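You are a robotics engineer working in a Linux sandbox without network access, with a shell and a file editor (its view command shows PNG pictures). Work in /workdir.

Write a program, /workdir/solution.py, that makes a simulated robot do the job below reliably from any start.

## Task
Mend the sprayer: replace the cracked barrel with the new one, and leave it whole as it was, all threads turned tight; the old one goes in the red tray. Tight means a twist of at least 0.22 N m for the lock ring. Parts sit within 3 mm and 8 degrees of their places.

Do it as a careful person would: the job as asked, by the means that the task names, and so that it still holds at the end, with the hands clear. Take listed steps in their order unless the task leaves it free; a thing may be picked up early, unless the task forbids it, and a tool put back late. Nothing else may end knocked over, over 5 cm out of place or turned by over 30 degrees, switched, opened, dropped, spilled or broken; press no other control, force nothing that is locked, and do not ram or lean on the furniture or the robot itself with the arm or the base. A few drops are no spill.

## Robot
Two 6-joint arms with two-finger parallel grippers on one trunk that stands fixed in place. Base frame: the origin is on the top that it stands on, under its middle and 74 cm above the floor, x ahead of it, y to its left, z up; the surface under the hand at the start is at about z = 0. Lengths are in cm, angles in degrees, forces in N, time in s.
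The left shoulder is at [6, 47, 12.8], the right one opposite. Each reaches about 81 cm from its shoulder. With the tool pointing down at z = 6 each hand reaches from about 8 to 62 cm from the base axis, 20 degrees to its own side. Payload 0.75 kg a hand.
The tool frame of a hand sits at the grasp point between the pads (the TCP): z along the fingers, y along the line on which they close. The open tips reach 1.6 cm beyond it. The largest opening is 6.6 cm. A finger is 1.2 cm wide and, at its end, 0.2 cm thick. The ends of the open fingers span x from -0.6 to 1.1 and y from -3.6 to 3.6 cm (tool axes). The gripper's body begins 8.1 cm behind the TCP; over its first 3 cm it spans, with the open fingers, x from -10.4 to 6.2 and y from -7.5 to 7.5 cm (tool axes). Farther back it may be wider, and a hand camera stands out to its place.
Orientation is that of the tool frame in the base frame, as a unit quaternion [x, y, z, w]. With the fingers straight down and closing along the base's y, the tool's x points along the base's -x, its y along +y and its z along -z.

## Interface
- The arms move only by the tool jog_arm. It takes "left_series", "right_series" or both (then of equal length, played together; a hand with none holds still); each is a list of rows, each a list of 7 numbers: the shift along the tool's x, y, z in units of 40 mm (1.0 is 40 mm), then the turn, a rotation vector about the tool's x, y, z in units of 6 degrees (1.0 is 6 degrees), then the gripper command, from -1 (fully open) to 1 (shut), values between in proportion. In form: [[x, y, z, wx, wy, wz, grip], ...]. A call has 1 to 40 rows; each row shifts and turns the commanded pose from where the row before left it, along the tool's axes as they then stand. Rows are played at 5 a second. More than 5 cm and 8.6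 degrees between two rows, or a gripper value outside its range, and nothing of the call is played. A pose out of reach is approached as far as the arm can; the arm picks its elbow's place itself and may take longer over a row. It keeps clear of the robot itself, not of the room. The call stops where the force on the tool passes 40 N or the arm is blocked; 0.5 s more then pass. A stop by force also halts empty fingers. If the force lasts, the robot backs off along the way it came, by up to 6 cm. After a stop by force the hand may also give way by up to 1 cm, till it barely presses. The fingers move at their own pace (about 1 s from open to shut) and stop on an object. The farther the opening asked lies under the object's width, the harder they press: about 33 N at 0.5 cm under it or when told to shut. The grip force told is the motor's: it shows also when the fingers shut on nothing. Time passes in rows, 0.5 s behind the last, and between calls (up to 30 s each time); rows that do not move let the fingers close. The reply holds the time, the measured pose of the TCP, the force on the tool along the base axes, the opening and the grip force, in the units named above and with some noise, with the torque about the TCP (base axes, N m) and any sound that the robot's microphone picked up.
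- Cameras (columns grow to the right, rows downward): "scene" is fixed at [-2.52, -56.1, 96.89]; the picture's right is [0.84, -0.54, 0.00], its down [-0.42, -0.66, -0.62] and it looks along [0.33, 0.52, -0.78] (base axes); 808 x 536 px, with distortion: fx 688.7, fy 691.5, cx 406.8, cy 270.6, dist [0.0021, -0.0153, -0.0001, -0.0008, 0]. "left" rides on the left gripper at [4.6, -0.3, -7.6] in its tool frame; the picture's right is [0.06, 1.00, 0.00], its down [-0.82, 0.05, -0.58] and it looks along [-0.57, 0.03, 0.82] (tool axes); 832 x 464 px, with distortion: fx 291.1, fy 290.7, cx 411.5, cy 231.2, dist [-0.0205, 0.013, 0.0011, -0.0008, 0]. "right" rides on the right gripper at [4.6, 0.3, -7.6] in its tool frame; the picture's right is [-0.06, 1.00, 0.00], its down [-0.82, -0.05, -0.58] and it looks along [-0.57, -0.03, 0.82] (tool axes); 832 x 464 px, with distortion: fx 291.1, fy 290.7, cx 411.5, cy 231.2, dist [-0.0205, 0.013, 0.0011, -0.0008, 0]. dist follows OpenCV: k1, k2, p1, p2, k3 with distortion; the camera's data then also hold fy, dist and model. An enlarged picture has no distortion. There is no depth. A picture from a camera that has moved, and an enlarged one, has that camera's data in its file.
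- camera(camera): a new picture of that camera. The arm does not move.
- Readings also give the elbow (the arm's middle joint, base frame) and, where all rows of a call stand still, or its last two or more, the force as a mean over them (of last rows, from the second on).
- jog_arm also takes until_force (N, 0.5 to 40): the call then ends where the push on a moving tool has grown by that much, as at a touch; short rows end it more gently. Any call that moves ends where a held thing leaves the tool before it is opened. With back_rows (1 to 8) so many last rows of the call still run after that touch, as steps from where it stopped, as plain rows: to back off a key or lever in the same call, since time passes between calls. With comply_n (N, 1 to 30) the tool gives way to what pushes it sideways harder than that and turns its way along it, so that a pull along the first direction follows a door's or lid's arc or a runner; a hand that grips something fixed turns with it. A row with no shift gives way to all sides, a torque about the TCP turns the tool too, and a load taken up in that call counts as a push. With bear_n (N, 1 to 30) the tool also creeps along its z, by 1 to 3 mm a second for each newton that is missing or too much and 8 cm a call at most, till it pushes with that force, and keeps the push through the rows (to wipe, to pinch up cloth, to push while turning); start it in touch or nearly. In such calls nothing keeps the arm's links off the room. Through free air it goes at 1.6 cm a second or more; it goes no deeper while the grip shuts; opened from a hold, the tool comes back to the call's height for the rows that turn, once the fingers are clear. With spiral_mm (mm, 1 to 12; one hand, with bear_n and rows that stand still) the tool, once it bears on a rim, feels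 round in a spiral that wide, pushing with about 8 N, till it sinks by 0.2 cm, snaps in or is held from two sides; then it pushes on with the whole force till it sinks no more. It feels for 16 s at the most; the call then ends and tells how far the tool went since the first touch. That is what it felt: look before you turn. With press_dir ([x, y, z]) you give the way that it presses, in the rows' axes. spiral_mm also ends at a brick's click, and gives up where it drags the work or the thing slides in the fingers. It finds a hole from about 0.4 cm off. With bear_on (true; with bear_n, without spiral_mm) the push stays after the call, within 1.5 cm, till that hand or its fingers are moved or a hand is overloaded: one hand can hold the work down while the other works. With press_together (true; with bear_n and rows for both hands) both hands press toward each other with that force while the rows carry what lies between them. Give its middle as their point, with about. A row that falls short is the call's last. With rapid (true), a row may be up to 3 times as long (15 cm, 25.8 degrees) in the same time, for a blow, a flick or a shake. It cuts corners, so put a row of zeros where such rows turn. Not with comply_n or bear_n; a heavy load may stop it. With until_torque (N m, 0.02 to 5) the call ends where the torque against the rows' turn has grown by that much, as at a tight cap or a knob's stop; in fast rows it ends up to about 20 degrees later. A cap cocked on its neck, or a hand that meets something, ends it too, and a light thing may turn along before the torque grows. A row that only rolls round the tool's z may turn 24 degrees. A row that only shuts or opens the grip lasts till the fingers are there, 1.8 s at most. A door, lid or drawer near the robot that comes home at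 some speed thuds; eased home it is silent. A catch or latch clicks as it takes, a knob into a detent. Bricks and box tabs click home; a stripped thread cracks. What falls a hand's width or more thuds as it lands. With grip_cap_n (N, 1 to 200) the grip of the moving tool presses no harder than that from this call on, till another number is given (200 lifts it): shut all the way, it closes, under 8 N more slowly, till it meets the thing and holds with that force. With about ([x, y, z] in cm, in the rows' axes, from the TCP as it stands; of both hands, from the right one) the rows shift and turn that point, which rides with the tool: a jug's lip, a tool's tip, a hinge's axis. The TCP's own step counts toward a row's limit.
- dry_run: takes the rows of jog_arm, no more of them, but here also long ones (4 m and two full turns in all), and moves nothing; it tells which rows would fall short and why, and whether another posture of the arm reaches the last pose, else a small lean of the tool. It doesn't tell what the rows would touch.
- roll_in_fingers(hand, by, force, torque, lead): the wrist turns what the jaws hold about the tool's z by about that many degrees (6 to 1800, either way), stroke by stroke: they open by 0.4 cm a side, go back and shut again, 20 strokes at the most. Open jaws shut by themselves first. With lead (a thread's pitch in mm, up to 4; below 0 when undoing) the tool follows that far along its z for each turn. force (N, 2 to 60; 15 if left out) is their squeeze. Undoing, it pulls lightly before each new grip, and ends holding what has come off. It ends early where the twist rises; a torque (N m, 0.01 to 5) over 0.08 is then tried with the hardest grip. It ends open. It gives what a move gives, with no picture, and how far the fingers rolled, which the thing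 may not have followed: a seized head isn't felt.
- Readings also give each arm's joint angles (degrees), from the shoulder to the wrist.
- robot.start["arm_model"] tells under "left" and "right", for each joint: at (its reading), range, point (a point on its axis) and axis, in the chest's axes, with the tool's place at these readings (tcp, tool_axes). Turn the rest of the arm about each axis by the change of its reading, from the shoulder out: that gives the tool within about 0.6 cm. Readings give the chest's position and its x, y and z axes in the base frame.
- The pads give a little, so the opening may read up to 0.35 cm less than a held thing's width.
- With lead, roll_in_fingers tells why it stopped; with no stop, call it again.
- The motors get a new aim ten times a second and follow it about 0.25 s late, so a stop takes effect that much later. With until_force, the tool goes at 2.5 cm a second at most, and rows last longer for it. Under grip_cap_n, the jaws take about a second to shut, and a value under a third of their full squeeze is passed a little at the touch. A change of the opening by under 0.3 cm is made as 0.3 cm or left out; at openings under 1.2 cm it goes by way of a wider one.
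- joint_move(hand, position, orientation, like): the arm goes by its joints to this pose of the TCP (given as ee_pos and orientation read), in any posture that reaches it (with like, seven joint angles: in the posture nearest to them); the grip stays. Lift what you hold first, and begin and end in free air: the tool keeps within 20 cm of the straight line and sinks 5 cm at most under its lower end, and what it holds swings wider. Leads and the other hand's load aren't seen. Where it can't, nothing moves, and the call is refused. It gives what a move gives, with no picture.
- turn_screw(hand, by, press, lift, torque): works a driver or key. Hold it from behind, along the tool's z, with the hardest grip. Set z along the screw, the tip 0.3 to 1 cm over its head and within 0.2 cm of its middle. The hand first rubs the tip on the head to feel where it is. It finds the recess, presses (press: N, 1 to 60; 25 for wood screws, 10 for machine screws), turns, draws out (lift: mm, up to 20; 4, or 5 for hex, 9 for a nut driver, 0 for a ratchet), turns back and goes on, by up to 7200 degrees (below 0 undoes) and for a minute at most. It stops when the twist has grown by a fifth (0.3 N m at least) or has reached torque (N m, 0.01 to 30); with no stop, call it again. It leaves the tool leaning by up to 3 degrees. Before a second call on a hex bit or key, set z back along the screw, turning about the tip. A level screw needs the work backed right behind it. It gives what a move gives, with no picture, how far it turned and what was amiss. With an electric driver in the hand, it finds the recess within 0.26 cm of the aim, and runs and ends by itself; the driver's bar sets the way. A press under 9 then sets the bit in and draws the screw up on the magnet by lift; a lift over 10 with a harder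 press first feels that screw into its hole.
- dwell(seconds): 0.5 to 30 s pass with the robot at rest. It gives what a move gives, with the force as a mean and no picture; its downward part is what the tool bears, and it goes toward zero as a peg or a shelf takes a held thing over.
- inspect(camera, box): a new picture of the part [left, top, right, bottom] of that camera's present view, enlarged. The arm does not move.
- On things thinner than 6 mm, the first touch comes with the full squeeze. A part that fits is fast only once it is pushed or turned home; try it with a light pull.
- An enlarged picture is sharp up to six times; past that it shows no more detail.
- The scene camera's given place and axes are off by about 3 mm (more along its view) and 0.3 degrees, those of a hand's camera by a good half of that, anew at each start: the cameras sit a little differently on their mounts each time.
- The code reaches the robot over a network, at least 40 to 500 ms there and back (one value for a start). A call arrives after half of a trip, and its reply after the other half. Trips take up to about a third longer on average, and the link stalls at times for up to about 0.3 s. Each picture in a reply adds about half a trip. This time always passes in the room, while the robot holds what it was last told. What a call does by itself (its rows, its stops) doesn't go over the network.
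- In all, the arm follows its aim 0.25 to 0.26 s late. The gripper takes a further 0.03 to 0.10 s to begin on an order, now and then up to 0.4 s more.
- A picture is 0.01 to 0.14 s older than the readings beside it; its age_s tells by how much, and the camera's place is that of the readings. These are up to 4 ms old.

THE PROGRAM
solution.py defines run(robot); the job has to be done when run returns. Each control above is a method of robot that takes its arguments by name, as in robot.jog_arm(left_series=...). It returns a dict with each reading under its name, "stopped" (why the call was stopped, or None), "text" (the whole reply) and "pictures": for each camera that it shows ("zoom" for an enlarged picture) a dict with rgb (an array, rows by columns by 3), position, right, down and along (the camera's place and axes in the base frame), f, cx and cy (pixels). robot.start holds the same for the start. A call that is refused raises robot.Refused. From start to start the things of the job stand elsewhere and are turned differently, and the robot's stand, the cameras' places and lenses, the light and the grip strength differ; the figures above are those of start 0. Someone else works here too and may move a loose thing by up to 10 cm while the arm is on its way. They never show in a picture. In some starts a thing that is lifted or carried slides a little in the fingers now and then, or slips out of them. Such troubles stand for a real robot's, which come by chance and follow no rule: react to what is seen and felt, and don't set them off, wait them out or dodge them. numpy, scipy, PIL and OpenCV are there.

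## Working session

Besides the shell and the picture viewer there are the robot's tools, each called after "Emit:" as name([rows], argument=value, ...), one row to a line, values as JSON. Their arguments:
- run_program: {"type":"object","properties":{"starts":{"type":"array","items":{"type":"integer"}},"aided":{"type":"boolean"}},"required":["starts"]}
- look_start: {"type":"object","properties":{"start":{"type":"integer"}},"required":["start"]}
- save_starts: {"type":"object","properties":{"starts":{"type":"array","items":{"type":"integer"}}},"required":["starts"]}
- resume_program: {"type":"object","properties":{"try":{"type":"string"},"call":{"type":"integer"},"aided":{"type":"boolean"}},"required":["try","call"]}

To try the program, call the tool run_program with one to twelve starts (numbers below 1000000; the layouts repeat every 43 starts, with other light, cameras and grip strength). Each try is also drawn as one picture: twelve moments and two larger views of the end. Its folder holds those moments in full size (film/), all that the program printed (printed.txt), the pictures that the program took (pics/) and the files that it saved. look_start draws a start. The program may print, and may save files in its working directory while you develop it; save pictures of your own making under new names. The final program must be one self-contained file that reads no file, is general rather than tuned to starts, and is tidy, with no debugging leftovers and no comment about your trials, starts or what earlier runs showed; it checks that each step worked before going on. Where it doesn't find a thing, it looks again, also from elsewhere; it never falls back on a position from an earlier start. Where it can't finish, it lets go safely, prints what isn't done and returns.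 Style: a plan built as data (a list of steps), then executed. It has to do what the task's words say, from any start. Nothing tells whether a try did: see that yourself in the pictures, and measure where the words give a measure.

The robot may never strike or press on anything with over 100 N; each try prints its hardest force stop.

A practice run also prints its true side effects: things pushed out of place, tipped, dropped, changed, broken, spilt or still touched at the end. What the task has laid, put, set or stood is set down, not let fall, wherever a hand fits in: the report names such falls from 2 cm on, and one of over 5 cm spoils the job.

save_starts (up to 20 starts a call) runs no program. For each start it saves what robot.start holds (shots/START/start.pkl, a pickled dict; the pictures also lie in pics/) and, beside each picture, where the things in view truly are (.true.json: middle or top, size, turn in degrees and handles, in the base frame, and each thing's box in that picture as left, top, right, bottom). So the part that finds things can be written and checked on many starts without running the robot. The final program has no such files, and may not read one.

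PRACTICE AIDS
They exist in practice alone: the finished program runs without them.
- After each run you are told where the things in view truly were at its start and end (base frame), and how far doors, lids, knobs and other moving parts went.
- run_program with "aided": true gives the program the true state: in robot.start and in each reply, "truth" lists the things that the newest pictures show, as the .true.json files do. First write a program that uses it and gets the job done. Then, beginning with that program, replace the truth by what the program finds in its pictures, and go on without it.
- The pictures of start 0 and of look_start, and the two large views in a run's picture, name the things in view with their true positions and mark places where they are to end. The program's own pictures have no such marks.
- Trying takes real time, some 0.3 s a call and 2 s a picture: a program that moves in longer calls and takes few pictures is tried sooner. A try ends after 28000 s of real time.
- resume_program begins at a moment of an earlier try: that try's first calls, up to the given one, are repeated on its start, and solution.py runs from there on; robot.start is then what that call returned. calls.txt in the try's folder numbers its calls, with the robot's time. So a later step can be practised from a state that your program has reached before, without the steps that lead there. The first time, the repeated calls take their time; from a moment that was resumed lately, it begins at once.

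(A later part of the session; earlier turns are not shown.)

```bash
cd /workdir; wc -l src/*.py; cat src/a_geom.py src/b_shapes.py src/c_parts.py
```

```text
  114 src/a_geom.py
   94 src/b_shapes.py
  106 src/c_parts.py
  203 src/d_vision.py
  137 src/e_kin.py
  125 src/f_bench.py
  178 src/g_arm.py
  196 src/h_rig.py
  178 src/i_handling.py
  147 src/j_sprayer.py
  342 src/k_job.py
 1820 total
import itertools

import cv2
import numpy as np
from scipy import ndimage
from scipy.sparse.csgraph import dijkstra
from scipy.spatial.distance import cdist
from scipy.spatial.transform import Rotation

UP = np.array([0.0, 0.0, 1.0])


# ---------------------------------------------------------------- geometry (cm, degrees)

def vec(*values):
    return np.array(values, float)


def unit(v):
    return v / (np.linalg.norm(v, axis=-1, keepdims=True) + 1e-12)


def length(v):
    return float(np.linalg.norm(v))


def wrap(angle):
    return (angle + 180.0) % 360.0 - 180.0


def turn(rotation_vector):
    return cv2.Rodrigues(np.radians(np.asarray(rotation_vector, float)))[0]


def turn_of(matrix):
    return Rotation.from_matrix(matrix).as_rotvec(degrees=True)


def spin(angle):
    return turn([0, 0, angle])


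def bearing(v):
    return float(np.degrees(np.arctan2(v[1], v[0])))


def angle_between(a, b):
    return float(np.degrees(np.arctan2(length(np.cross(a, b)), np.dot(a, b))))


def swing(a, b):
    """The shortest rotation that takes direction a to direction b."""
    return turn(unit(np.cross(a, b)) * angle_between(a, b))


class Pose:
    """A place and a set of axes. `a @ b` chains poses, `a(points)` maps points."""

    def __init__(self, p=(0, 0, 0), R=None):
        self.p = np.array(p, float)
        self.R = np.eye(3) if R is None else R

    def __call__(self, points):
        return np.asarray(points, float) @ self.R.T + self.p

    def __matmul__(self, other):
        return Pose(self(other.p), self.R @ other.R)

    def inverse(self):
        return Pose(-self.p @ self.R, self.R.T)

    def shifted(self, step):
        return Pose(self.p + step, self.R)

    def raised(self, height):
        return self.shifted(height * UP)

    def turned(self, angle):
        return Pose(self.p, self.R @ spin(angle))

    def backed(self, distance):
        return self.shifted(-distance * self.axis)

    def toward(self, other, share):
        return Pose(self.p + share * (other.p - self.p),
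                    turn(share * turn_of(other.R @ self.R.T)) @ self.R)

    def gap(self, other):
        return length(other.p - self.p), length(turn_of(other.R @ self.R.T))

    def is_near(self, other, distance, angle):
        return bool(np.less(self.gap(other), (distance, angle)).all())

    @property
    def axis(self):
        return self.R[:, 2]

    @property
    def yaw(self):
        return bearing(self.R[:, 0])

    @property
    def tilt(self):
        return angle_between(self.axis, UP)


def standing(x, y, yaw=0.0, z=0.0):
    return Pose((x, y, z), spin(yaw))


def pointing(heading, pitch=90.0, roll=0.0):
    """Tool axes with the fingers toward `heading`, `pitch` below level, the camera underneath."""
    return spin(heading) @ turn([0, pitch + 90, 0]) @ spin(roll)


# ---------------------------------------------------------------- the shapes of things

class Cone:
    """A solid of revolution from a to b, with a radius at each end."""

    def __init__(self, a, b, ra, rb, paint):
        a, b = vec(*a), vec(*b)
        self.frame = Pose(a, swing(UP, b - a) if length((b - a)[:2]) > 0 else np.eye(3))
        self.height, self.ra, self.rb, self.paint = length(b - a), ra, rb, paint
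        self.slope = (rb - ra) / self.height

    def raised(self, height):
        a, b = self.frame.raised(height)([(0, 0, 0), (0, 0, self.height)])
        return Cone(a, b, self.ra, self.rb, self.paint)

    def outline(self, eye, step):
        """Points on the two rims and on the sides as seen from `eye`, and the directions there."""
        points, along = [], []
        for z, radius in ((0.0, self.ra), (self.height, self.rb)):
            a = np.linspace(0, 2 * np.pi, max(8, int(2 * np.pi * radius / step)), endpoint=False)
            points.append(np.c_[radius * np.cos(a), radius * np.sin(a), z + 0 * a])
            along.append(np.c_[-np.sin(a), np.cos(a), 0 * a])
        e = (eye - self.frame.p) @ self.frame.R
        ratio = (self.ra + self.slope * e[2]) / (length(e[:2]) + 1e-9)
        if abs(ratio) < 1:
            count = max(1, int(self.height / step))
            z = (np.arange(count) + 0.5) * self.height / count
            for a in np.arctan2(e[1], e[0]) + np.arccos(ratio) * vec(-1, 1):
                out = vec(np.cos(a), np.sin(a), 0)
                points.append(np.outer(self.ra + self.slope * z, out) + np.outer(z, UP))
                along.append(np.tile(unit(self.slope * out + UP), (count, 1)))
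        return self.frame(np.vstack(points)), np.vstack(along) @ self.frame.R.T

    def depth(self, eye, rays):
        """How far each ray runs from `eye` till it meets the solid."""
        e, d = (eye - self.frame.p) @ self.frame.R, rays @ self.frame.R
        r, dr = self.ra - 0.005 + self.slope * e[2], self.slope * d[:, 2]
        a = d[:, 0] ** 2 + d[:, 1] ** 2 - dr ** 2
        b = d[:, :2] @ e[:2] - r * dr
        with np.errstate(invalid="ignore", divide="ignore"):
            side = (-b - np.sqrt(b * b - a * (e[:2] @ e[:2] - r * r))) / a
            z = e[2] + side * d[:, 2]
            best = np.where((side > 0) & (z >= 0) & (z <= self.height), side, np.inf)
            for z, radius in ((0.0, self.ra), (self.height, self.rb)):
                t = (z - e[2]) / d[:, 2]
                inside = np.hypot(e[0] + t * d[:, 0], e[1] + t * d[:, 1]) < radius - 0.005
                best = np.where(inside & (t > 0) & (t < best), t, best)
        return best

    def distance(self, points):
        q = (points - self.frame.p) @ self.frame.R
        z = np.clip(q[:, 2], 0, self.height)
        out = np.maximum(np.hypot(q[:, 0], q[:, 1]) - self.ra - self.slope * z, 0)
        return np.hypot(out, q[:, 2] - z)


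class Block:
    """A box between two corners."""

    def __init__(self, low, high, paint):
        self.low, self.high, self.paint = vec(*low), vec(*high), paint

    def outline(self, eye, step):
        points, along = [], []
        for k, direction in enumerate(np.eye(3)):
            size = self.high[k] - self.low[k]
            run = np.arange(step / 2, max(size, step), step).clip(0, size)
            for corner in itertools.product(*zip(self.low, self.high)):
                if corner[k] == self.low[k]:
                    points.append(vec(*corner) + np.outer(run, direction))
                    along.append(np.tile(direction, (len(run), 1)))
        return np.vstack(points), np.vstack(along)

    def depth(self, eye, rays):
        with np.errstate(invalid="ignore", divide="ignore"):
            a, b = (self.low + 0.005 - eye) / rays, (self.high - 0.005 - eye) / rays
        enter, leave = np.minimum(a, b).max(axis=1), np.maximum(a, b).min(axis=1)
        return np.where((enter > 0) & (enter < leave), enter, np.inf)

    def distance(self, points):
        return np.linalg.norm(points - points.clip(self.low, self.high), axis=1)


def lathe(paint, *profile):
    """Upright cones through (height, radius) pairs; two pairs at one height make a step."""
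    return [Cone((0, 0, z0), (0, 0, z1), r0, r1, paint)
            for (z0, r0), (z1, r1) in zip(profile, profile[1:]) if z1 > z0]


def distance_to(shape, pose, points):
    local = (points - pose.p) @ pose.R
    return np.min([solid.distance(local) for solid in shape], axis=0)


PAINTS = {  # tones (see View), counted from the table's
    "table": (0.0, 0.0, 0.0),
    "cream": (0.08, 0.05, -0.08),
    "frosted": (0.04, -0.02, -0.05),
    "black": (-0.47, 0.04, -0.02),
    "orange": (-0.06, 0.72, -0.38),
    "yellow": (0.0, 0.1, -1.0),
    "brass": (-0.16, 0.27, -0.8),
    "blue": (-0.25, -0.26, 0.4),
    "brown": (-0.33, 0.26, -0.36),
    "maroon": (-0.4, 0.3, 0.0),
    "dark blue": (-0.68, -0.3, 0.45),
    "dark brown": (-0.72, 0.2, -0.22),
    "red": (-0.18, 0.9, 0.0),
}
PAD = vec(0.15, 0, 0.8)  # where the fingers take a part, in the tool's axes
PAINT_NAMES = list(PAINTS)
PAINT_TONES = np.array(list(PAINTS.values()))


class Thing:
    """Something on the table. Its shape stands on the origin of its own frame."""

    def __init__(self, name, shape, paint, height, radius, yaws=(0,)):
        self.name, self.shape, self.paint, self.yaws = name, shape, paint, yaws
        self.height, self.radius, self.middle = height, radius, height / 2 * UP

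    def ways_to_rest(self, x, y):
        return [standing(x, y, yaw) for yaw in self.yaws]


class Part(Thing):
    """A round part of the pump. `seat` is the height of its foot in the sprayer, `mouth` that of
    the rim it goes past. `holds` gives, for each lean of the fingers from its axis, the height
    at which they take it. `width` is the opening read when it is held."""

    def __init__(self, name, shape, paint, height, seat, mouth, holds, width, squeeze):
        super().__init__(name, shape, paint, height, max(solid.ra for solid in shape))
        self.seat, self.mouth, self.holds, self.width, self.squeeze = seat, mouth, holds, width, squeeze
        ends = min(0.7 * self.radius, height / 2)
        self.balls = np.array([(0, 0, z, self.radius) for z in np.linspace(ends, height - ends, 4)])

    def grasp(self, lean=0, roll=0):
        """The tool's pose in the part's frame."""
        R = pointing(0, 90 - lean, roll)
        return Pose(self.holds[lean] * UP - R @ PAD, R)

    def resting(self, x, y, tilt=0.0, yaw=0.0):
        """On the table with its middle over (x, y): upright, lying (tilt 90) or upside down."""
        R = spin(yaw) @ turn([0, tilt, 0])
        level = (self.radius + self.width / 2) / 2 if abs(tilt) == 90 else self.height / 2
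        return Pose(vec(x, y, level) - R @ self.middle, R)

    def ways_to_rest(self, x, y):
        lying = [self.resting(x, y, 90, yaw) for yaw in np.arange(0, 360, 22.5)]
        return [self.resting(x, y), self.resting(x, y, 180)] + lying


def barrel(name, paint):
    shape = (lathe("maroon", (0, 1.33), (0.3, 1.33))
             + lathe(paint, (0.3, 1.44), (8.55, 1.44), (8.55, 1.95), (8.85, 1.95), (8.85, 1.5), (10.6, 1.5))
             + lathe("dark " + paint, (10.6, 1.1), (10.62, 1.1)))
    holds = {0: 10.1, 15: 10.25, 25: 10.35, 45: 5.0, 55: 5.2, 65: 5.5, 75: 5.8, 125: 5.0}
    return Part(name, shape, paint, 10.6, seat=7.3, mouth=15.8, holds=holds, width=2.75, squeeze=200)


OLD_BARREL = barrel("cracked barrel", "brown")
NEW_BARREL = barrel("new barrel", "blue")
RING = Part("lock ring", lathe("black", (0, 2.72), (1.8, 2.72), (1.8, 2.05), (2.6, 2.05)), "black", 2.6,
            seat=14.6, mouth=17.9, holds={0: 1.25, 35: 1.2, 55: 1.2, 125: 1.0, 145: 1.0},
            width=5.25, squeeze=200)
PLUNGER = Part("plunger",
               lathe("orange", (0, 1.05), (0.65, 1.05)) + lathe("cream", (0.65, 0.47), (7.1, 0.47))
               + lathe("orange", (7.1, 1.42), (8.65, 1.42), (9.0, 1.27)), "orange", 9.0,
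               seat=10.9, mouth=17.9, holds={0: 8.2, 45: 8.0, 55: 8.0, 65: 8.0, 75: 8.0, 125: 7.9},
               width=2.68, squeeze=200)
CUP = Part("dosing cup", lathe("frosted", (0, 2.5), (4.1, 2.19)), "frosted", 4.1,
           seat=16.5, mouth=19.9, holds={0: 1.9, 35: 2.0, 45: 2.0, 55: 2.0, 125: 2.0, 135: 2.0},
           width=4.65, squeeze=10)
ASSEMBLED = [OLD_BARREL, RING, PLUNGER, CUP]

# The sprayer's handle points along its x.
HANDLE_BAR = vec(8.85, 0.0, 9.3)
HANDLE = [
    Cone((2.6, 0, 13.55), (7.65, 0, 13.55), 0.8, 0.8, "black"),
    Cone((7.65, 0, 13.45), (8.75, 0, 12.25), 0.8, 0.8, "black"),
    Cone((8.85, 0, 6.0), (8.85, 0, 12.25), 0.8, 0.8, "black"),
]
BODY = (lathe("black", (0, 4.9), (0.65, 4.9))
        + lathe("cream", (0.65, 5.3), (9.4, 5.3), (10.6, 5.03), (11.6, 3.9), (12.5, 2.6))
        + lathe("black", (12.5, 2.83), (14.4, 2.83), (14.4, 2.1), (15.8, 2.1))
        + [Block((4.56, -0.7, 14.3), (7.86, 0.7, 14.76), "orange"),
           Cone((-2.6, 0, 13.55), (-7.6, 0, 13.55), 0.51, 0.51, "black"),
           Cone((-7.6, 0, 13.55), (-8.9, 0, 13.55), 0.64, 0.64, "brass"),
           Cone((-8.9, 0, 13.55), (-9.75, 0, 13.55), 0.64, 0.23, "brass"),
           Cone((0, -2.7, 13.5), (0, -3.5, 13.5), 0.45, 0.45, "yellow"),
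           Cone((0, -3.5, 13.5), (0, -3.9, 13.5), 0.72, 0.72, "yellow")])
SPRAYER = Thing("sprayer", BODY + HANDLE, "black", 24.0, 5.3, yaws=range(0, 360, 20))
TRAY = Thing("red tray",
             [Block((-5, -6, 0), (5, 6, 2.4), "red"), Block((-3.5, -7.5, 0), (3.5, 7.5, 2.4), "red")]
             + [Cone((x, y, 0), (x, y, 2.4), 1.5, 1.5, "red") for x in (-3.5, 3.5) for y in (-6, 6)],
             "red", 2.4, 5.0, yaws=range(0, 180, 15))
TRAY_FLOOR = 0.4
HANDLE_WIDTH = 1.4
THREAD_PITCH, THREAD_TURN = 0.3, 720
```

```bash
cd /workdir; cat src/d_vision.py src/f_bench.py
```

```text
# ---------------------------------------------------------------- seeing

class View:
    """A picture with its camera. Colours are kept as tones: brightness, redness and blueness
    on a log scale, so that steps between two paints depend little on the light."""

    def __init__(self, picture, correction=Pose()):
        axes = np.array([picture["right"], picture["down"], picture["along"]], float).T
        self.pose = correction @ Pose(picture["position"], Rotation.from_matrix(axes).as_matrix())
        self.focus = vec(picture["f"], picture.get("fy", picture["f"]))
        self.centre = vec(picture["cx"], picture["cy"])
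        self.lens = np.array(picture.get("dist", np.zeros(5)), float)
        self.rgb = np.asarray(picture["rgb"])
        self.size = vec(self.rgb.shape[1], self.rgb.shape[0])
        self.blocked_at = np.full(self.rgb.shape[:2], 1e3, np.float32)
        smooth = cv2.GaussianBlur(self.rgb.astype(np.float32), (0, 0), 0.9)
        r, g, b = cv2.split(np.log(smooth + 14))
        self.tones = cv2.merge([0.45 * np.log(smooth.mean(axis=2) + 14), r - g, b - g])

    def bend(self, flat):
        k1, k2, p1, p2, k3 = self.lens
        x, y = flat[..., 0], flat[..., 1]
        rr = np.minimum(x * x + y * y, 4.0)
        gain = 1 + rr * (k1 + rr * (k2 + rr * k3))
        return np.stack([x * gain + 2 * p1 * x * y + p2 * (rr + 2 * x * x),
                         y * gain + 2 * p2 * x * y + p1 * (rr + 2 * y * y)], axis=-1)

    def project(self, points):
        q = (np.asarray(points, float) - self.pose.p) @ self.pose.R
        flat = (q[..., :2] / np.maximum(q[..., 2:], 0.05)).clip(-4, 4)
        return self.bend(flat) * self.focus + self.centre

    def rays(self, pixels):
        bent = (np.asarray(pixels, float) - self.centre) / self.focus
        flat = bent
        for _ in range(4 if self.lens.any() else 0):
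            flat = flat + 0.9 * (bent - self.bend(flat))
        return unit(np.concatenate([flat, np.ones_like(flat[..., :1])], axis=-1) @ self.pose.R.T)

    def scale(self, point):
        """Pixels to the centimetre at that point."""
        return self.focus[0] / max((point - self.pose.p) @ self.pose.axis, 1.0)

    def shows(self, points):
        """Which points are in the picture and not behind the robot."""
        pixels = self.project(points)
        inside = ((pixels > 2) & (pixels < self.size - 3)).all(axis=-1)
        at = np.where(inside[..., None], pixels, 0).astype(int)
        return inside & (np.linalg.norm(points - self.pose.p, axis=-1) < self.blocked_at[at[..., 1], at[..., 0]])

    def sample(self, pixels):
        """Tones at a table of pixels (rows, columns, 2)."""
        return cv2.remap(self.tones, pixels.astype(np.float32), None, cv2.INTER_LINEAR,
                         borderMode=cv2.BORDER_REPLICATE)

    def block_by_balls(self, balls):
        ranges = np.linalg.norm(balls[:, :3] - self.pose.p, axis=1)
        for k in np.argsort(-ranges):
            centre, radius = balls[k, :3], balls[k, 3]
            if (centre - self.pose.p) @ self.pose.axis > 2 * radius:
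                cv2.circle(self.blocked_at, self.project(centre).astype(int).tolist(),
                           int(radius * self.scale(centre)) + 1, float(ranges[k] + radius), -1)

    def block_by_hull(self, points):
        hull = cv2.convexHull(self.project(points).astype(np.int32))
        cv2.fillConvexPoly(self.blocked_at, hull, 0.0)
        cv2.polylines(self.blocked_at, [hull], True, 0.0, int(0.025 * self.focus[0]))


def cast(placed, eye, rays):
    """Depth and paint of what each ray meets first, among (shape, pose) pairs."""
    nearest, paints = np.full(len(rays), np.inf), np.zeros(len(rays), int)
    for shape, pose in placed:
        start, directions = (eye - pose.p) @ pose.R, rays @ pose.R
        for solid in shape:
            depths = solid.depth(start, directions)
            paints[depths < nearest] = PAINT_NAMES.index(solid.paint)
            nearest = np.minimum(nearest, depths)
    return nearest, paints


class Edges:
    """Where a shape at a pose would show a step of colour in a view, and what step.
    `others` are placed shapes that may hide it or lie behind it."""

    def __init__(self, view, shape, pose, others=(), step=0.25):
        eye, own = view.pose.p, [(shape, pose)]
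        outlines = [solid.outline((eye - pose.p) @ pose.R, step) for solid in shape]
        points, along = (np.vstack(column) for column in zip(*outlines))
        world = pose(points)
        reach = np.linalg.norm(world - eye, axis=1)
        front = cast(own, eye, unit(world - eye))[0] > reach - 0.06
        points, along, world, reach = points[front], along[front], world[front], reach[front]
        pixels = view.project(world)
        normals = unit(view.project(world + 0.01 * along @ pose.R.T) - pixels)[:, ::-1] * (-1, 1)
        aside = max(1.5, 0.08 * view.scale(pose.p))
        rays = view.rays(np.vstack([pixels + aside * normals, pixels - aside * normals]))
        depths, paints = (a.reshape(2, -1) for a in cast(own, eye, rays))
        self.possible = max(1, int((paints[0] != paints[1]).sum()))
        other_depths, other_paints = (a.reshape(2, -1) for a in cast(others, eye, rays))
        paints = np.where(np.isinf(depths), other_paints, paints)
        keep = (paints[0] != paints[1]) & (other_depths > reach - 0.5).all(axis=0) & view.shows(world)
        self.points, self.pixels, self.normals = points[keep], pixels[keep], normals[keep]
        change = PAINT_TONES[paints[0, keep]] - PAINT_TONES[paints[1, keep]]
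        self.strength = np.linalg.norm(change, axis=1).clip(0.1, 0.6)
        self.either_way = self.strength < 0.15
        self.change = unit(change)

    def __len__(self):
        return len(self.points)

    @property
    def share(self):
        return min(1.0, len(self) / self.possible)

    def match(self, difference):
        """How well tone differences (edges, cases, 3) agree with the steps that are expected."""
        along = np.einsum("eck,ek->ec", difference, self.change)
        size = np.linalg.norm(difference, axis=2)
        return np.where(self.either_way[:, None], size, 2 * along - size) / self.strength[:, None]

    def best_shift(self, view, radius):
        """The shift of the whole outline, within `radius` pixels, that fits the picture best."""
        gap = max(1.5, radius / 9)
        line = gap * np.arange(-int(radius / gap + 0.01), int(radius / gap + 0.01) + 1)
        shifts = np.stack(np.meshgrid(line, line), axis=-1).reshape(-1, 2)
        at, out = self.pixels[:, None] + shifts, (gap + 0.5) * self.normals[:, None]
        match = (2 * self.match(view.sample(at + out) - view.sample(at - out))).clip(0, 1)
        scores = np.average(match, axis=0, weights=self.strength)
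        return shifts[scores.argmax()], float(scores.max())

    def offsets(self, view, radius, width):
        """For each point, how far along its normal the likeliest step lies, and how clear it is."""
        gap = width / 3
        count = int(radius / gap) + 1
        line = np.arange(-count - 3, count + 4) * gap
        tones = view.sample(self.pixels[:, None] + line[:, None] * self.normals[:, None])
        line = line[3:-3]
        broad = self.match(tones[:, 6:] - tones[:, :-6])
        sharp = self.match(tones[:, 4:-2] - tones[:, 2:-4])
        liking = np.sqrt(broad.clip(0, 1) * sharp.clip(0, None)) * np.exp(-0.5 * (line / radius) ** 2)
        best = liking[:, 1:-1].argmax(axis=1) + 1
        rows = np.arange(len(self))
        before, peak, after = (sharp[rows, best + k] for k in (-1, 0, 1))
        nudge = (0.5 * (after - before) / np.maximum(2 * peak - before - after, 1e-6)).clip(-1, 1)
        return line[best] + gap * nudge, (2.5 * broad[rows, best]).clip(0, 1)


class Fit:
    """A pose found in a picture: `share` of the outline is in sight, `quality` of that is borne out.
    `support` also counts how long that outline is."""

    def __init__(self, pose, quality=0.0, share=0.0, count=0):
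        self.pose, self.quality, self.share = pose, quality, share
        self.merit = quality * min(1.0, 0.4 + share)
        self.support = (quality - 0.5) * count

    def __bool__(self):
        return self.merit > 0.5 and self.share > 0.3


def fit_outline(view, shape, guess, pivot, freedom, radius, others=()):
    """Draw a shape's outline onto the picture's edges, from a guess that may be `radius` off.
    `freedom` is how far the guess is trusted: level shift, height, tilt and yaw about `pivot`."""
    level, height, tilt, yaw = freedom
    trust = np.diag(1 / vec(level, level, height, tilt, tilt, yaw) ** 2)

    def posed(x):
        R = turn(x[3:])
        return Pose(pivot + x[:3] + R @ (guess.p - pivot), R @ guess.R)

    x = np.zeros(6)
    stages = [("shift", radius)] + [("shift", radius / 3)] * (radius > 2) + [("draw", r) for r in (3, 2, 1.4, 1)]
    for kind, reach in stages:
        edges = Edges(view, shape, posed(x), others)
        if len(edges) < 12:
            return Fit(posed(x))
        scale = view.scale(posed(x)(edges.points).mean(axis=0))
        tight = max(1.2, 0.07 * scale)
        if kind == "shift":
            shift = edges.best_shift(view, reach * scale)[0]
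            offsets, clear = edges.normals @ shift, np.ones(len(edges))
            noise, softnesses = 0.15 * reach * scale, [1e3]
        else:
            offsets, clear = edges.offsets(view, 2 * reach * tight, max(1.5, 0.05 * scale))
            noise, softnesses = 0.5 * reach * tight, np.geomspace(2, 0.7, 5) * reach * tight
        goals = edges.pixels + offsets[:, None] * edges.normals

        def misses(x):
            return ((goals - view.project(posed(x)(edges.points))) * edges.normals).sum(axis=1)

        miss = misses(x)
        slope = np.array([(miss - misses(x + 0.01 * e)) / 0.01 for e in np.eye(6)]).T
        for round_, softness in enumerate(softnesses):
            left = miss - slope @ change if round_ else miss
            weight = clear / (1 + (left / softness) ** 2) ** 2 * 30 / len(edges) / noise ** 2
            change = np.linalg.solve(slope.T @ (weight[:, None] * slope) + trust,
                                     slope.T @ (weight * miss) - trust @ x)
        x = x + change
    borne = clear * (np.abs(misses(x)) < 1.3 * tight)
    return Fit(posed(x), float(np.average(borne, weights=edges.strength + 0.2)), edges.share, len(edges))


# ---------------------------------------------------------------- what is known of the table

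CORNER = vec(-10, -75, 0)
GRID = CORNER + np.stack(np.meshgrid(np.arange(86), np.arange(151), [0], indexing="ij"), axis=-1)[:, :, 0]
GRID_X, GRID_Y = GRID[..., 0], GRID[..., 1]
TABLE_TOP = (GRID_X > -7) & (GRID_X < 61) & (GRID_Y > -68)
UNSEEN, BARE, CLUTTER, WHITE = range(4)
GROUND_HEIGHTS = vec(2.5, 0.0, 4.4, 9.0)
LEAFLET_SLOPE, LEAFLET_HEIGHT, HEADROOM, SHELF_HEIGHT = 1.8, 27.5, 42, 51


def cells(points):
    """Indices of the grid cells under some points."""
    at = np.rint(np.asarray(points)[..., :2] - CORNER[:2]).astype(int)
    return at[..., 0].clip(0, GRID.shape[0] - 1), at[..., 1].clip(0, GRID.shape[1] - 1)


def best(fits, count=1):
    return sorted(fits, key=lambda fit: -fit.merit)[:count]


class Bench:
    """The places of the things of the job, the heights of the parts `fitted` in the sprayer, and a map
    of whatever else is on the table. Behind `back`, past the farthest thing, leaflets may lean
    and shelves may hang."""

    def __init__(self):
        self.places = {}
        self.fitted = {part: part.seat for part in ASSEMBLED}
        self.charts = {"scene": np.zeros(GRID_X.shape, int), "hand": np.zeros(GRID_X.shape, int)}
        self.back = 35.0
        self.redraw()

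    def shape(self, thing):
        if thing is SPRAYER:
            return SPRAYER.shape + [solid.raised(height) for part, height in self.fitted.items() for solid in part.shape]
        return thing.shape

    def placed(self, *but):
        return [(self.shape(thing), pose) for thing, pose in self.places.items() if thing not in but]

    def note(self, thing, pose):
        self.places[thing] = pose
        far = pose(thing.middle)[0] + thing.radius + 2.5
        if far > self.back + 0.5:
            self.back = far
            self.redraw()

    def open_ground(self, view):
        """The cells that a view shows from high enough, with no known thing before them."""
        rays = unit(GRID - view.pose.p)
        covered = np.isfinite(cast(self.placed() + [(TRUNK, Pose())], view.pose.p, rays.reshape(-1, 3))[0])
        covered = ndimage.binary_dilation(covered.reshape(GRID_X.shape), np.ones((3, 3)), 2)
        return view.shows(GRID) & (rays[..., 2] < -0.45) & ~covered

    def table_tone(self, view):
        """The tones of the bare table in a view, or None if too little of it shows."""
        middle = self.open_ground(view) & TABLE_TOP & (GRID_X < self.back) & (GRID_Y > -30)
        return np.median(view.sample(view.project(GRID))[middle], axis=0) if middle.sum() > 80 else None

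    def chart(self, view, source):
        table = self.table_tone(view)
        if table is None:
            return
        bright, red, blue = np.moveaxis(cv2.medianBlur(view.sample(view.project(GRID)) - table, 3), -1, 0)
        tint = np.hypot(red, blue)
        white = (tint < 0.25) & (bright > 0.02) & (bright + 2 * red > 0.11)
        bare = (tint < 0.06) & (bright > -0.3) & ~white
        solid = ndimage.binary_opening(~bare, np.ones((2, 2)))
        seen = self.open_ground(view)
        self.charts[source][seen] = np.where(solid, np.where(white, WHITE, CLUTTER), BARE)[seen]
        self.redraw()

    def redraw(self):
        self.ground = np.where(self.charts["scene"] != UNSEEN, self.charts["scene"], self.charts["hand"])
        self.ground[(self.ground == WHITE) & (GRID_X > self.back)] = CLUTTER
        heights = np.maximum(GROUND_HEIGHTS[self.ground], (LEAFLET_SLOPE * (GRID_X - self.back)).clip(0, LEAFLET_HEIGHT))
        heights[~TABLE_TOP & (GRID_X > 0)] = HEADROOM
        self.room = ndimage.distance_transform_edt(np.arange(HEADROOM) + 0.5 > heights[..., None]) - 0.5
        usable = TABLE_TOP & (GRID_X <= self.back)
        self.bare_within = ndimage.distance_transform_edt(usable & (self.ground == BARE))
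        self.free_within = ndimage.distance_transform_edt(usable & (self.ground <= BARE))

    def distances(self, points, but=()):
        """How far each point is from the known things and the robot's trunk."""
        flat = points.reshape(-1, 3)
        each = [distance_to(shape, pose, flat) for shape, pose in self.placed(*but) + [(TRUNK, Pose())]]
        return np.min(each, axis=0).reshape(points.shape[:-1])

    def room_at(self, points):
        """How far each point is from the table, from a shelf and from what is only charted."""
        charted = ndimage.map_coordinates(self.room, np.moveaxis(points - CORNER - 0.5 * UP, -1, 0), order=1, mode="nearest")
        shelf = np.linalg.norm((vec(min(self.back + 3, 50), SHELF_HEIGHT) - points[..., ::2]).clip(0), axis=-1)
        return np.min([charted, shelf, points[..., 2]], axis=0)

    def hunt(self, view, thing):
        """Search a whole view for a thing: where its colour shows, in every way that it can rest."""
        shape, others, table = self.shape(thing), self.placed(thing), self.table_tone(view)
        if table is None:
            return Fit(Pose())
        paint, spots = vec(*PAINTS[thing.paint]), []
        for height in {thing.ways_to_rest(0, 0)[k](thing.middle)[2] for k in (0, -1)}:
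            tones = view.sample(view.project(GRID + height * UP)) - table
            alike = np.linalg.norm((tones - paint) * (0.7, 1, 1), axis=2) < 0.1 + 0.35 * length(paint)
            alike &= np.linalg.norm(tones - cv2.blur(tones, (25, 25)), axis=2) > 0.08
            alike &= view.shows(GRID + height * UP) & TABLE_TOP & (GRID_X < 54)
            mass = cv2.GaussianBlur(alike.astype(np.float32), (0, 0), 2.0)
            peaks = np.argwhere((mass == ndimage.maximum_filter(mass, 5)) & (mass > 0.07))
            spots += [(mass[i, j], height, GRID[i, j]) for i, j in peaks]

        def trial(pose):
            edges = Edges(view, shape, pose, others, step=0.6)
            if len(edges) < 10:
                return Fit(pose)
            return Fit(pose, edges.best_shift(view, 4.0 * view.scale(pose(thing.middle)))[1], edges.share)

        choices = [[pose for pose in thing.ways_to_rest(*spot[:2]) if abs(pose(thing.middle)[2] - height) < 0.1]
                   for _, height, spot in sorted(spots, key=lambda case: -case[0])[:40]]
        choices.sort(key=lambda poses: -max(trial(pose).merit for pose in poses[::5]))
        trials = best([trial(pose) for poses in choices[:6] for pose in poses], 6)
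        fits = [fit_outline(view, shape, fit.pose, fit.pose(thing.middle), (4, 0.4, 1.5, 15), 4.0, others)
                for fit in trials]
        return best(fits + [Fit(Pose())])[0]
```

```bash
cd /workdir; cat src/h_rig.py src/i_handling.py
```

```text
# ---------------------------------------------------------------- getting about and finding things

ROOMY = 3.0
SEARCH_SPOTS = [vec(x, y, 0) for x, y in ((28, 0), (28, -22), (28, 24), (12, -14), (12, 18), (44, -10), (44, 16),
                                          (28, 44), (28, -38), (20, 66))]


def as_it_rests(thing, pose):
    """A fitted pose, made plumb if the thing stands and level about its axis if it lies."""
    middle = pose(thing.middle)
    if 30 < pose.tilt < 150:
        R = spin(bearing(pose.axis)) @ turn([0, pose.tilt, 0])
    else:
        R = swing(pose.axis, UP * np.sign(pose.axis[2])) @ pose.R
    return Pose(middle - R @ thing.middle, R)


class Rig:
    """Both arms, the cameras and the bench. An arm that holds nothing waits at home while the other moves."""

    def __init__(self, robot):
        self.robot, self.bench = robot, Bench()
        readings = dict(robot.start)
        self.left, self.right = self.arms = [Arm(robot, side, readings) for side in ("left", "right")]

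    @property
    def sprayer(self):
        return self.bench.places[SPRAYER]

    def other(self, arm):
        return self.right if arm is self.left else self.left

    def gaps(self, arm, postures, but=(), opening=None):
        """For each posture and ball of the arm: the gap to what is known by shape, and to the rest."""
        balls = arm.balls(postures, opening)[:, :-4]
        centres, radii = balls[..., :3], balls[..., 3]
        known, other = self.bench.distances(centres, but), self.other(arm)
        if other not in but:
            theirs = other.balls(other.posture)[0]
            to_other = (cdist(centres.reshape(-1, 3), theirs[:, :3]) - theirs[:, 3]).min(axis=1)
            known = np.minimum(known, to_other.reshape(radii.shape))
        return known - radii, self.bench.room_at(centres) - radii

    def rate(self, arm, choices, but=(), opening=None):
        """How good each choice (a row of poses) is: about the room it leaves, in cm; -inf if it won't do.
        The fingers and their load may come close to the table and into what is only charted."""
        rows = [postures_for(arm.side, poses) for poses in choices]
        able = [k for k, postures in enumerate(rows) if postures is not None]
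        ratings = np.full(len(choices), -np.inf)
        if able:
            but = [*but] + [self.other(arm)] * (self.other(arm).load is None)
            known, rest = self.gaps(arm, np.vstack([rows[k] for k in able]), but, opening)
            tips = known.shape[1] - len(PALM_BALLS) - 10
            room = np.minimum(np.minimum(known, rest)[:, tips:].min(axis=1), known[:, :tips].min(axis=1) + 1)
            room = np.where(room > 0.3, room.clip(0, ROOMY) + 0.3 * rest[:, :10].min(axis=1).clip(-2, 1), -np.inf)
            ratings[able] = room.reshape(len(able), -1).min(axis=1) - [strain(rows[k]) for k in able]
        return ratings

    def shortfall(self, arm, leg, ends):
        """By how much a leg of a route comes too near something. Near the route's ends it may be as tight as they are."""
        postures = np.vstack([ends, along_corners(leg)])
        tcp = links(arm.side, postures)[3]
        slack = 0.2 * cdist(tcp[:2], tcp)[..., None]
        return max(((gap[:2, None] + slack).min(axis=0).clip(None, ROOMY) - gap).max() for gap in self.gaps(arm, postures))

    def route(self, arm, *ends):
        """The corners of a short way between two postures that keeps clear of things, or None."""
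        over = [lifted(arm.side, end, *how) for end in ends for how in itertools.product((14, 21, 28, 35), (0, 10, 20))]
        aloft = [np.r_[swung, -25, 90, wrist] for swung in (ends[0][0], ends[1][0], 0)
                 for wrist in (ends[0][3:], ends[1][3:], (0, 90, 0))]
        corners = np.vstack([ends, np.unique(np.round(over + aloft, 1), axis=0)])
        costs, tried = cdist(corners / JOINT_STEPS, corners / JOINT_STEPS) + 4, set()
        while True:
            total, onward = dijkstra(costs, indices=1, return_predecessors=True)
            if np.isinf(total[0]):
                return None
            way = [0]
            while way[-1] != 1:
                way.append(onward[way[-1]])
            untried = {tuple(sorted(leg)) for leg in zip(way, way[1:])} - tried
            if not untried:
                return corners[way]
            for a, b in untried:
                shortfall = self.shortfall(arm, corners[[a, b]], ends)
                costs[[a, b], [b, a]] += 30 * max(shortfall - 0.4, 0) if shortfall < ROOMY - 0.8 else np.inf
            tried |= untried

    def cross(self, arm, goal):
        """Go to a pose through free air."""
        end = posture_for(arm.side, goal)
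        corners = None if end is None else self.route(arm, arm.posture, end)
        if corners is None:
            raise Trouble(f"the {arm.side} arm finds no clear way to {goal.p.round(1)}")
        arm.follow(corners, BRISK if arm.load else FAST)
        if not arm.pose.is_near(goal, 4, 12):
            raise Trouble(f"the {arm.side} arm didn't get to {goal.p.round(1)}")

    def go_home(self, arm):
        home = Pose(arm.shoulder * (1, 1, 0) + (23, 0, 33), pointing(0))
        if not arm.pose.is_near(home, 6, 6):
            self.cross(arm, home)

    def travel(self, arm, goal):
        if self.other(arm).load is None:
            self.go_home(self.other(arm))
        self.cross(arm, goal)

    def go_to_look(self, arm, thing, point, aside=0):
        """Bring the hand's camera to where it sees a point, from `aside` of the shoulder's bearing."""
        choices, drawbacks = [], []
        for swung, back, above in itertools.product((0, -25, 25, -50, 50), (12, 18, 24, 32), (0, 5, 10)):
            heading = bearing(point - arm.shoulder) + aside + swung
            height = max(21, thing.height + 3) + above
            pose = Pose(point * (1, 1, 0) + spin(heading) @ (-back, 0, height), pointing(heading))
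            eye = pose(CAMERA_PLACE)
            hidden = cast(self.bench.placed(thing) + [(TRUNK, Pose())], eye, unit(point - eye)[None])[0][0]
            choices.append([pose])
            drawbacks.append(abs(swung) / 50 + back / 12 + above / 10 + 3 * (hidden < length(point - eye)))
        ratings = self.rate(arm, choices) - drawbacks
        if np.isfinite(ratings.max()):
            self.travel(arm, choices[ratings.argmax()][0])
        return np.isfinite(ratings.max())

    def view(self, arm=None):
        """A new picture from a hand's camera, or from the scene camera."""
        name = arm.side if arm else "scene"
        picture = self.robot.camera(camera=name)["pictures"][name]
        view = arm.camera_view(picture) if arm else View(picture)
        for each in self.arms:
            balls = arm_balls(each.side, each.posture, each.read("grip_width"))[0] + (0, 0, 0, 0.6)
            view.block_by_balls(balls[-14:] if each is arm else balls)
        for hull, side in itertools.product(FINGER_HULLS if arm else (), (-1, 1)):
            view.block_by_hull(arm.pose((hull + (0, arm.read("grip_width") / 2 + 0.1, 0)) * (1, side, 1)))
        return view

    def locate(self, view, thing, radius):
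        """Fit a thing within `radius` of where it was; if it isn't there, anywhere in the view."""
        pose, fits = self.bench.places.get(thing), []
        others = self.bench.placed(thing) + [(arm.load.shape, arm.load_pose) for arm in self.arms if arm.holds_part]
        for swivel in (0, 8, -8) if pose else ():
            fits.append(fit_outline(view, self.bench.shape(thing), pose.turned(swivel), pose(thing.middle),
                                    (radius, 0.3 + 0.1 * radius, 0.7 + 0.5 * radius, 6), radius, others))
            if fits[-1].quality > 0.8 or isinstance(thing, Part):
                break
        if not fits or best(fits)[0].merit < 0.6:
            fits.append(self.bench.hunt(view, thing))
        return best(fits)[0]

    def sight(self, arm, thing, radius):
        """Look at a thing with a hand's camera and note its place. The sprayer, while it stands free,
        also shows the arm how it is off. Returns the view, or None if the thing isn't seen."""
        view, before = self.view(arm), self.bench.places.get(thing)
        fit = self.locate(view, thing, radius)
        if not fit:
            return None
        if thing is not SPRAYER:
            self.bench.note(thing, as_it_rests(thing, fit.pose))
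        elif self.right.load is SPRAYER and self.right.grips(HANDLE_WIDTH):
            self.bench.note(thing, fit.pose)
        else:
            stayed = before and not arm.errors.any() and before.is_near(fit.pose, 4.5, 12)
            true, level = (before, 1.0) if stayed else (fit.pose, 20.0)
            middle = Pose(thing.middle)
            change = arm.learn(fit.pose @ middle, standing(*true(thing.middle)[:2], true.yaw) @ middle,
                               (level, level, 0.25, 0.7, 0.7, 1.2 * level))
            view.pose = change @ view.pose
            self.bench.note(thing, as_it_rests(thing, change @ fit.pose))
        return view

    def overlook(self, *things):
        """Chart the table from the scene camera, after noting where it shows these things."""
        view = self.view()
        for thing in things:
            fit = self.locate(view, thing, 3.0)
            if fit:
                self.bench.places[thing] = as_it_rests(thing, fit.pose)
        self.bench.chart(view, "scene")

    def find(self, thing, arms=None):
        """Get a close look at a thing: where it is thought to be, then from elsewhere, then all over."""
        arms = arms or [arm for arm in self.arms if arm.load is None]
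        if thing not in self.bench.places:
            self.overlook(thing)
        hint = self.bench.places.get(thing)
        looks = [(hint(thing.middle), aside) for aside in (0, 50, -50) if hint]
        for point, aside in looks + [(spot, 0) for spot in SEARCH_SPOTS]:
            arm = min(arms, key=lambda arm: arm.reach_to(point) - 10 * (arm is self.left))
            if self.go_to_look(arm, thing, point, aside):
                view = self.sight(arm, thing, 4.0)
                if view:
                    return self.bench.chart(view, "hand")
        if isinstance(thing, Part):
            self.bench.places.pop(thing, None)
        raise Trouble(f"the {thing.name} is nowhere to be seen")


# ---------------------------------------------------------------- picking up and setting down

HANDY = 2.5  # the most awkwardness of a spot where a part is left to wait
HANDLE_OPENING = 5.0


def comings(tool):
    """The poses that the hand passes as it comes to a part on the table and leaves."""
    return [tool.backed(7), tool, tool.raised(6)]


def opening_for(part):
    return min(OPEN, part.width + 3.0)


def best_way(ways):
    return max(ways, key=lambda way: way[0], default=(-np.inf, None))


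class Handling(Rig):
    """Carrying the round parts, with the fingers always closing along the part's own y."""

    work_place = None

    def grasps(self, arm, part, leans):
        """The best way to take a part from the table at each lean: (rating, the part's pose, grasp)."""
        ways = []
        for lean, roll in itertools.product(leans, (0, 180)):
            grasp = part.grasp(lean, roll)
            angles = [angle for angle in range(-180, 180, 15) if lean or not roll]
            places = [self.bench.places[part].turned(angle) for angle in angles]
            able = [k for k, place in enumerate(places) if abs(place.R[2, 1]) < 0.1 and (place @ grasp).axis[2] < -0.2]
            ratings = self.rate(arm, [comings(places[k] @ grasp) for k in able], [part], opening_for(part))
            ratings += [0.6 * (angles[k] == 0) - lean / 100 for k in able]
            if able and np.isfinite(ratings.max()):
                ways.append((ratings.max(), places[able[ratings.argmax()]], grasp))
        return sorted(ways, key=lambda way: -way[0])

    def awkwardness(self, part, spots):
        """How ill some spots on the table suit a part that is to wait for the left hand."""
        reach = self.left.reach_to(spots)
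        work, sprayer = (np.linalg.norm((spots - pose.p)[:, :2], axis=1) for pose in (self.work_place, self.sprayer))
        crowd = np.minimum(self.bench.distances(spots + 9 * UP, [part]), self.bench.distances(spots, [part]) + 3)
        return (0.03 * work + 0.25 * (reach - 46).clip(0) + 0.25 * (25 - reach).clip(0)
                + 0.25 * (18 - np.minimum(work, sprayer)).clip(0) + 0.25 * (11 - crowd).clip(0)
                + 0.08 * (10 - spots[:, 0]).clip(0))

    def ways_down(self, arm, part, hold, places, costs, into=None):
        """The best of some poses to set a part down in: (rating, pose)."""
        tools = [place @ hold.inverse() for place in places]
        ratings = self.rate(arm, [comings(tool) for tool in tools], [part, into], opening_for(part)) - costs
        return ratings.max(), places[ratings.argmax()]

    def parking(self, arm, part, hold, haste=0.0):
        """Where on the bare table an arm can best leave a part: (rating, pose). It is left upright,
        or on its side if the fingers came from its foot. `haste` is the cost of each centimetre of the way."""
        spots = GRID[::2, ::2].reshape(-1, 3)
        bare = self.bench.bare_within[cells(spots)]
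        able = (bare > part.radius + 1) & (self.bench.distances(spots, [part]) > part.radius + 3)
        able &= arm.reach_to(spots) < 57 + 20 * length(hold.axis[:2])
        spots = spots[able]
        awkwardness = self.awkwardness(part, spots)
        costs = awkwardness + (awkwardness > 0.9 * HANDY) + 0.3 * (part.radius + 4 - bare[able]).clip(0)
        costs += haste * np.linalg.norm((spots - arm.pose.p)[:, :2], axis=1)
        tilt = 0 if hold.axis[2] < 0 else 90 * np.sign(hold.R[2, 0])
        order = np.argsort(costs)
        for first in range(0, min(len(order), 400), 20):
            cases = list(itertools.product(order[first:first + 20], range(0, 360, 30)))
            way = self.ways_down(arm, part, hold, [part.resting(*spots[k, :2], tilt, yaw) for k, yaw in cases],
                                 costs[[k for k, _ in cases]])
            if np.isfinite(way[0]):
                return way
        return -np.inf, None

    def close_on(self, arm, part, grasp):
        arm.shut(part.squeeze)
        if arm.read("grip_width") > part.width + 0.3 and grasp.axis[2] < -0.8:
            arm.open(opening_for(part))
            arm.settle(arm.pose.raised(0.35), 0.15)
            arm.shut(part.squeeze)
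        if not arm.grips(part.width):
            raise Trouble(f"the fingers didn't close on the {part.name}")
        arm.hold = grasp.inverse()

    def pick_up(self, arm, part, place, grasp):
        self.bench.places[part] = place
        arm.opening = opening_for(part)
        self.travel(arm, (place @ grasp).backed(7))
        for radius, back in ((3.0, 2.5), (0.8, 0.0)):
            if not self.sight(arm, part, radius):
                self.bench.places.pop(part)
            seen = self.bench.places.get(part)
            if not seen or length(seen.p - place.p) > 4 or angle_between(seen.axis, place.axis) > 25:
                raise Trouble(f"the {part.name} isn't where it was")
            place = self.bench.places[part] = Pose(seen.p, swing(place.axis, seen.axis) @ place.R)
            goal = (place @ grasp).backed(back)
            arm.move(goal.backed(1.0))
            arm.settle(goal, 0.2 + 0.1 * back)
        self.close_on(arm, part, grasp)
        self.bench.places.pop(part)
        arm.load = part
        arm.move(arm.pose.raised(4))

    def take_for(self, part, destination):
        """Pick a part up with the arm and the grasp that best suit `destination`, which rates
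        an arm and its hold as `parking` does. Returns that arm."""
        ways = [(rating + destination(arm, part, grasp.inverse())[0] - 5 * bool(arm.load) - 3 * (grasp.axis[2] > 0),
                 (arm, place, grasp))
                for arm in self.arms for rating, place, grasp in self.grasps(arm, part, part.holds)[:5]]
        rating, way = best_way(ways)
        if not np.isfinite(rating):
            self.bench.places.pop(part)
            raise Trouble(f"the {part.name} is out of the hands' reach")
        if way[0] is self.right:
            self.let_go_of_sprayer()
        self.pick_up(way[0], part, *way[1:])
        return way[0]

    def check_hold(self, arm, view, free=True):
        """See how the load now sits in the fingers: it may have slid between them or, if it hangs free, swung."""
        if not arm.holds_part:
            raise Trouble(f"the {arm.load.name} has slipped")
        fits, step = [], 4 + 25 / arm.load.height
        for drop, swung in itertools.product((0, 0.9), (0, step, -step, 2 * step, -2 * step) if free else (0,)):
            guess = (arm.pose @ Pose(PAD, turn([0, swung, 0])) @ Pose(-PAD) @ arm.hold).raised(-drop)
            fits.append(fit_outline(view, arm.load.shape, guess, arm.pose(PAD), (0.3, 0.35, 4 if free else 1, 0.1), 0.8,
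                                    self.bench.placed()))
            if fits[0].quality > 0.85:
                break
        fit = max(fits, key=lambda fit: fit.support + 3 * (fit is fits[0]))
        if fit:
            arm.hold = arm.pose.inverse() @ fit.pose

    def set_down(self, arm, place):
        """Lower the load, from over its place, till it rests there, and leave it."""
        part = arm.load
        arm.settle((place @ arm.hold.inverse()).raised(1.3), 0.4)
        arm.creep(-UP, 3.0, 3.0)
        if not arm.holds_part or abs(arm.load_pose.p[2] - place.p[2]) > 1.2:
            raise Trouble(f"the {part.name} didn't come to rest")
        self.bench.places[part] = as_it_rests(part, arm.load_pose)
        arm.load = None
        arm.open(opening_for(part))
        arm.move(arm.pose.backed(6))
        if not self.sight(arm, part, 1.5):
            self.bench.places.pop(part)

    def park(self, arm, haste=0.0):
        place = self.parking(arm, arm.load, arm.hold, haste)[1]
        if place is None:
            raise Trouble(f"there is no room to set the {arm.load.name} down")
        self.travel(arm, (place @ arm.hold.inverse()).raised(4))
        self.check_hold(arm, self.view(arm))
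        self.set_down(arm, place)

    def is_at_hand(self, part):
        place = self.bench.places[part]
        return (place.tilt < 10 and bool(self.grasps(self.left, part, [0]))
                and (self.right.load is SPRAYER or self.awkwardness(part, place.p[None])[0] < HANDY))

    def bring(self, part):
        """Get a part to stand upright where the left hand can take it from above. That may take
        the right hand first, or laying it on its side if it is upside down."""
        for _ in range(5):
            if part not in self.bench.places:
                self.find(part)
            if self.is_at_hand(part):
                return
            self.park(self.take_for(part, self.parking))
        raise Trouble(f"the {part.name} doesn't get within the left hand's reach")

    def let_go_of_sprayer(self):
        if self.right.load is SPRAYER:
            self.right.load = None
            self.right.open(HANDLE_OPENING)
            self.right.move(self.right.pose.backed(7))
```

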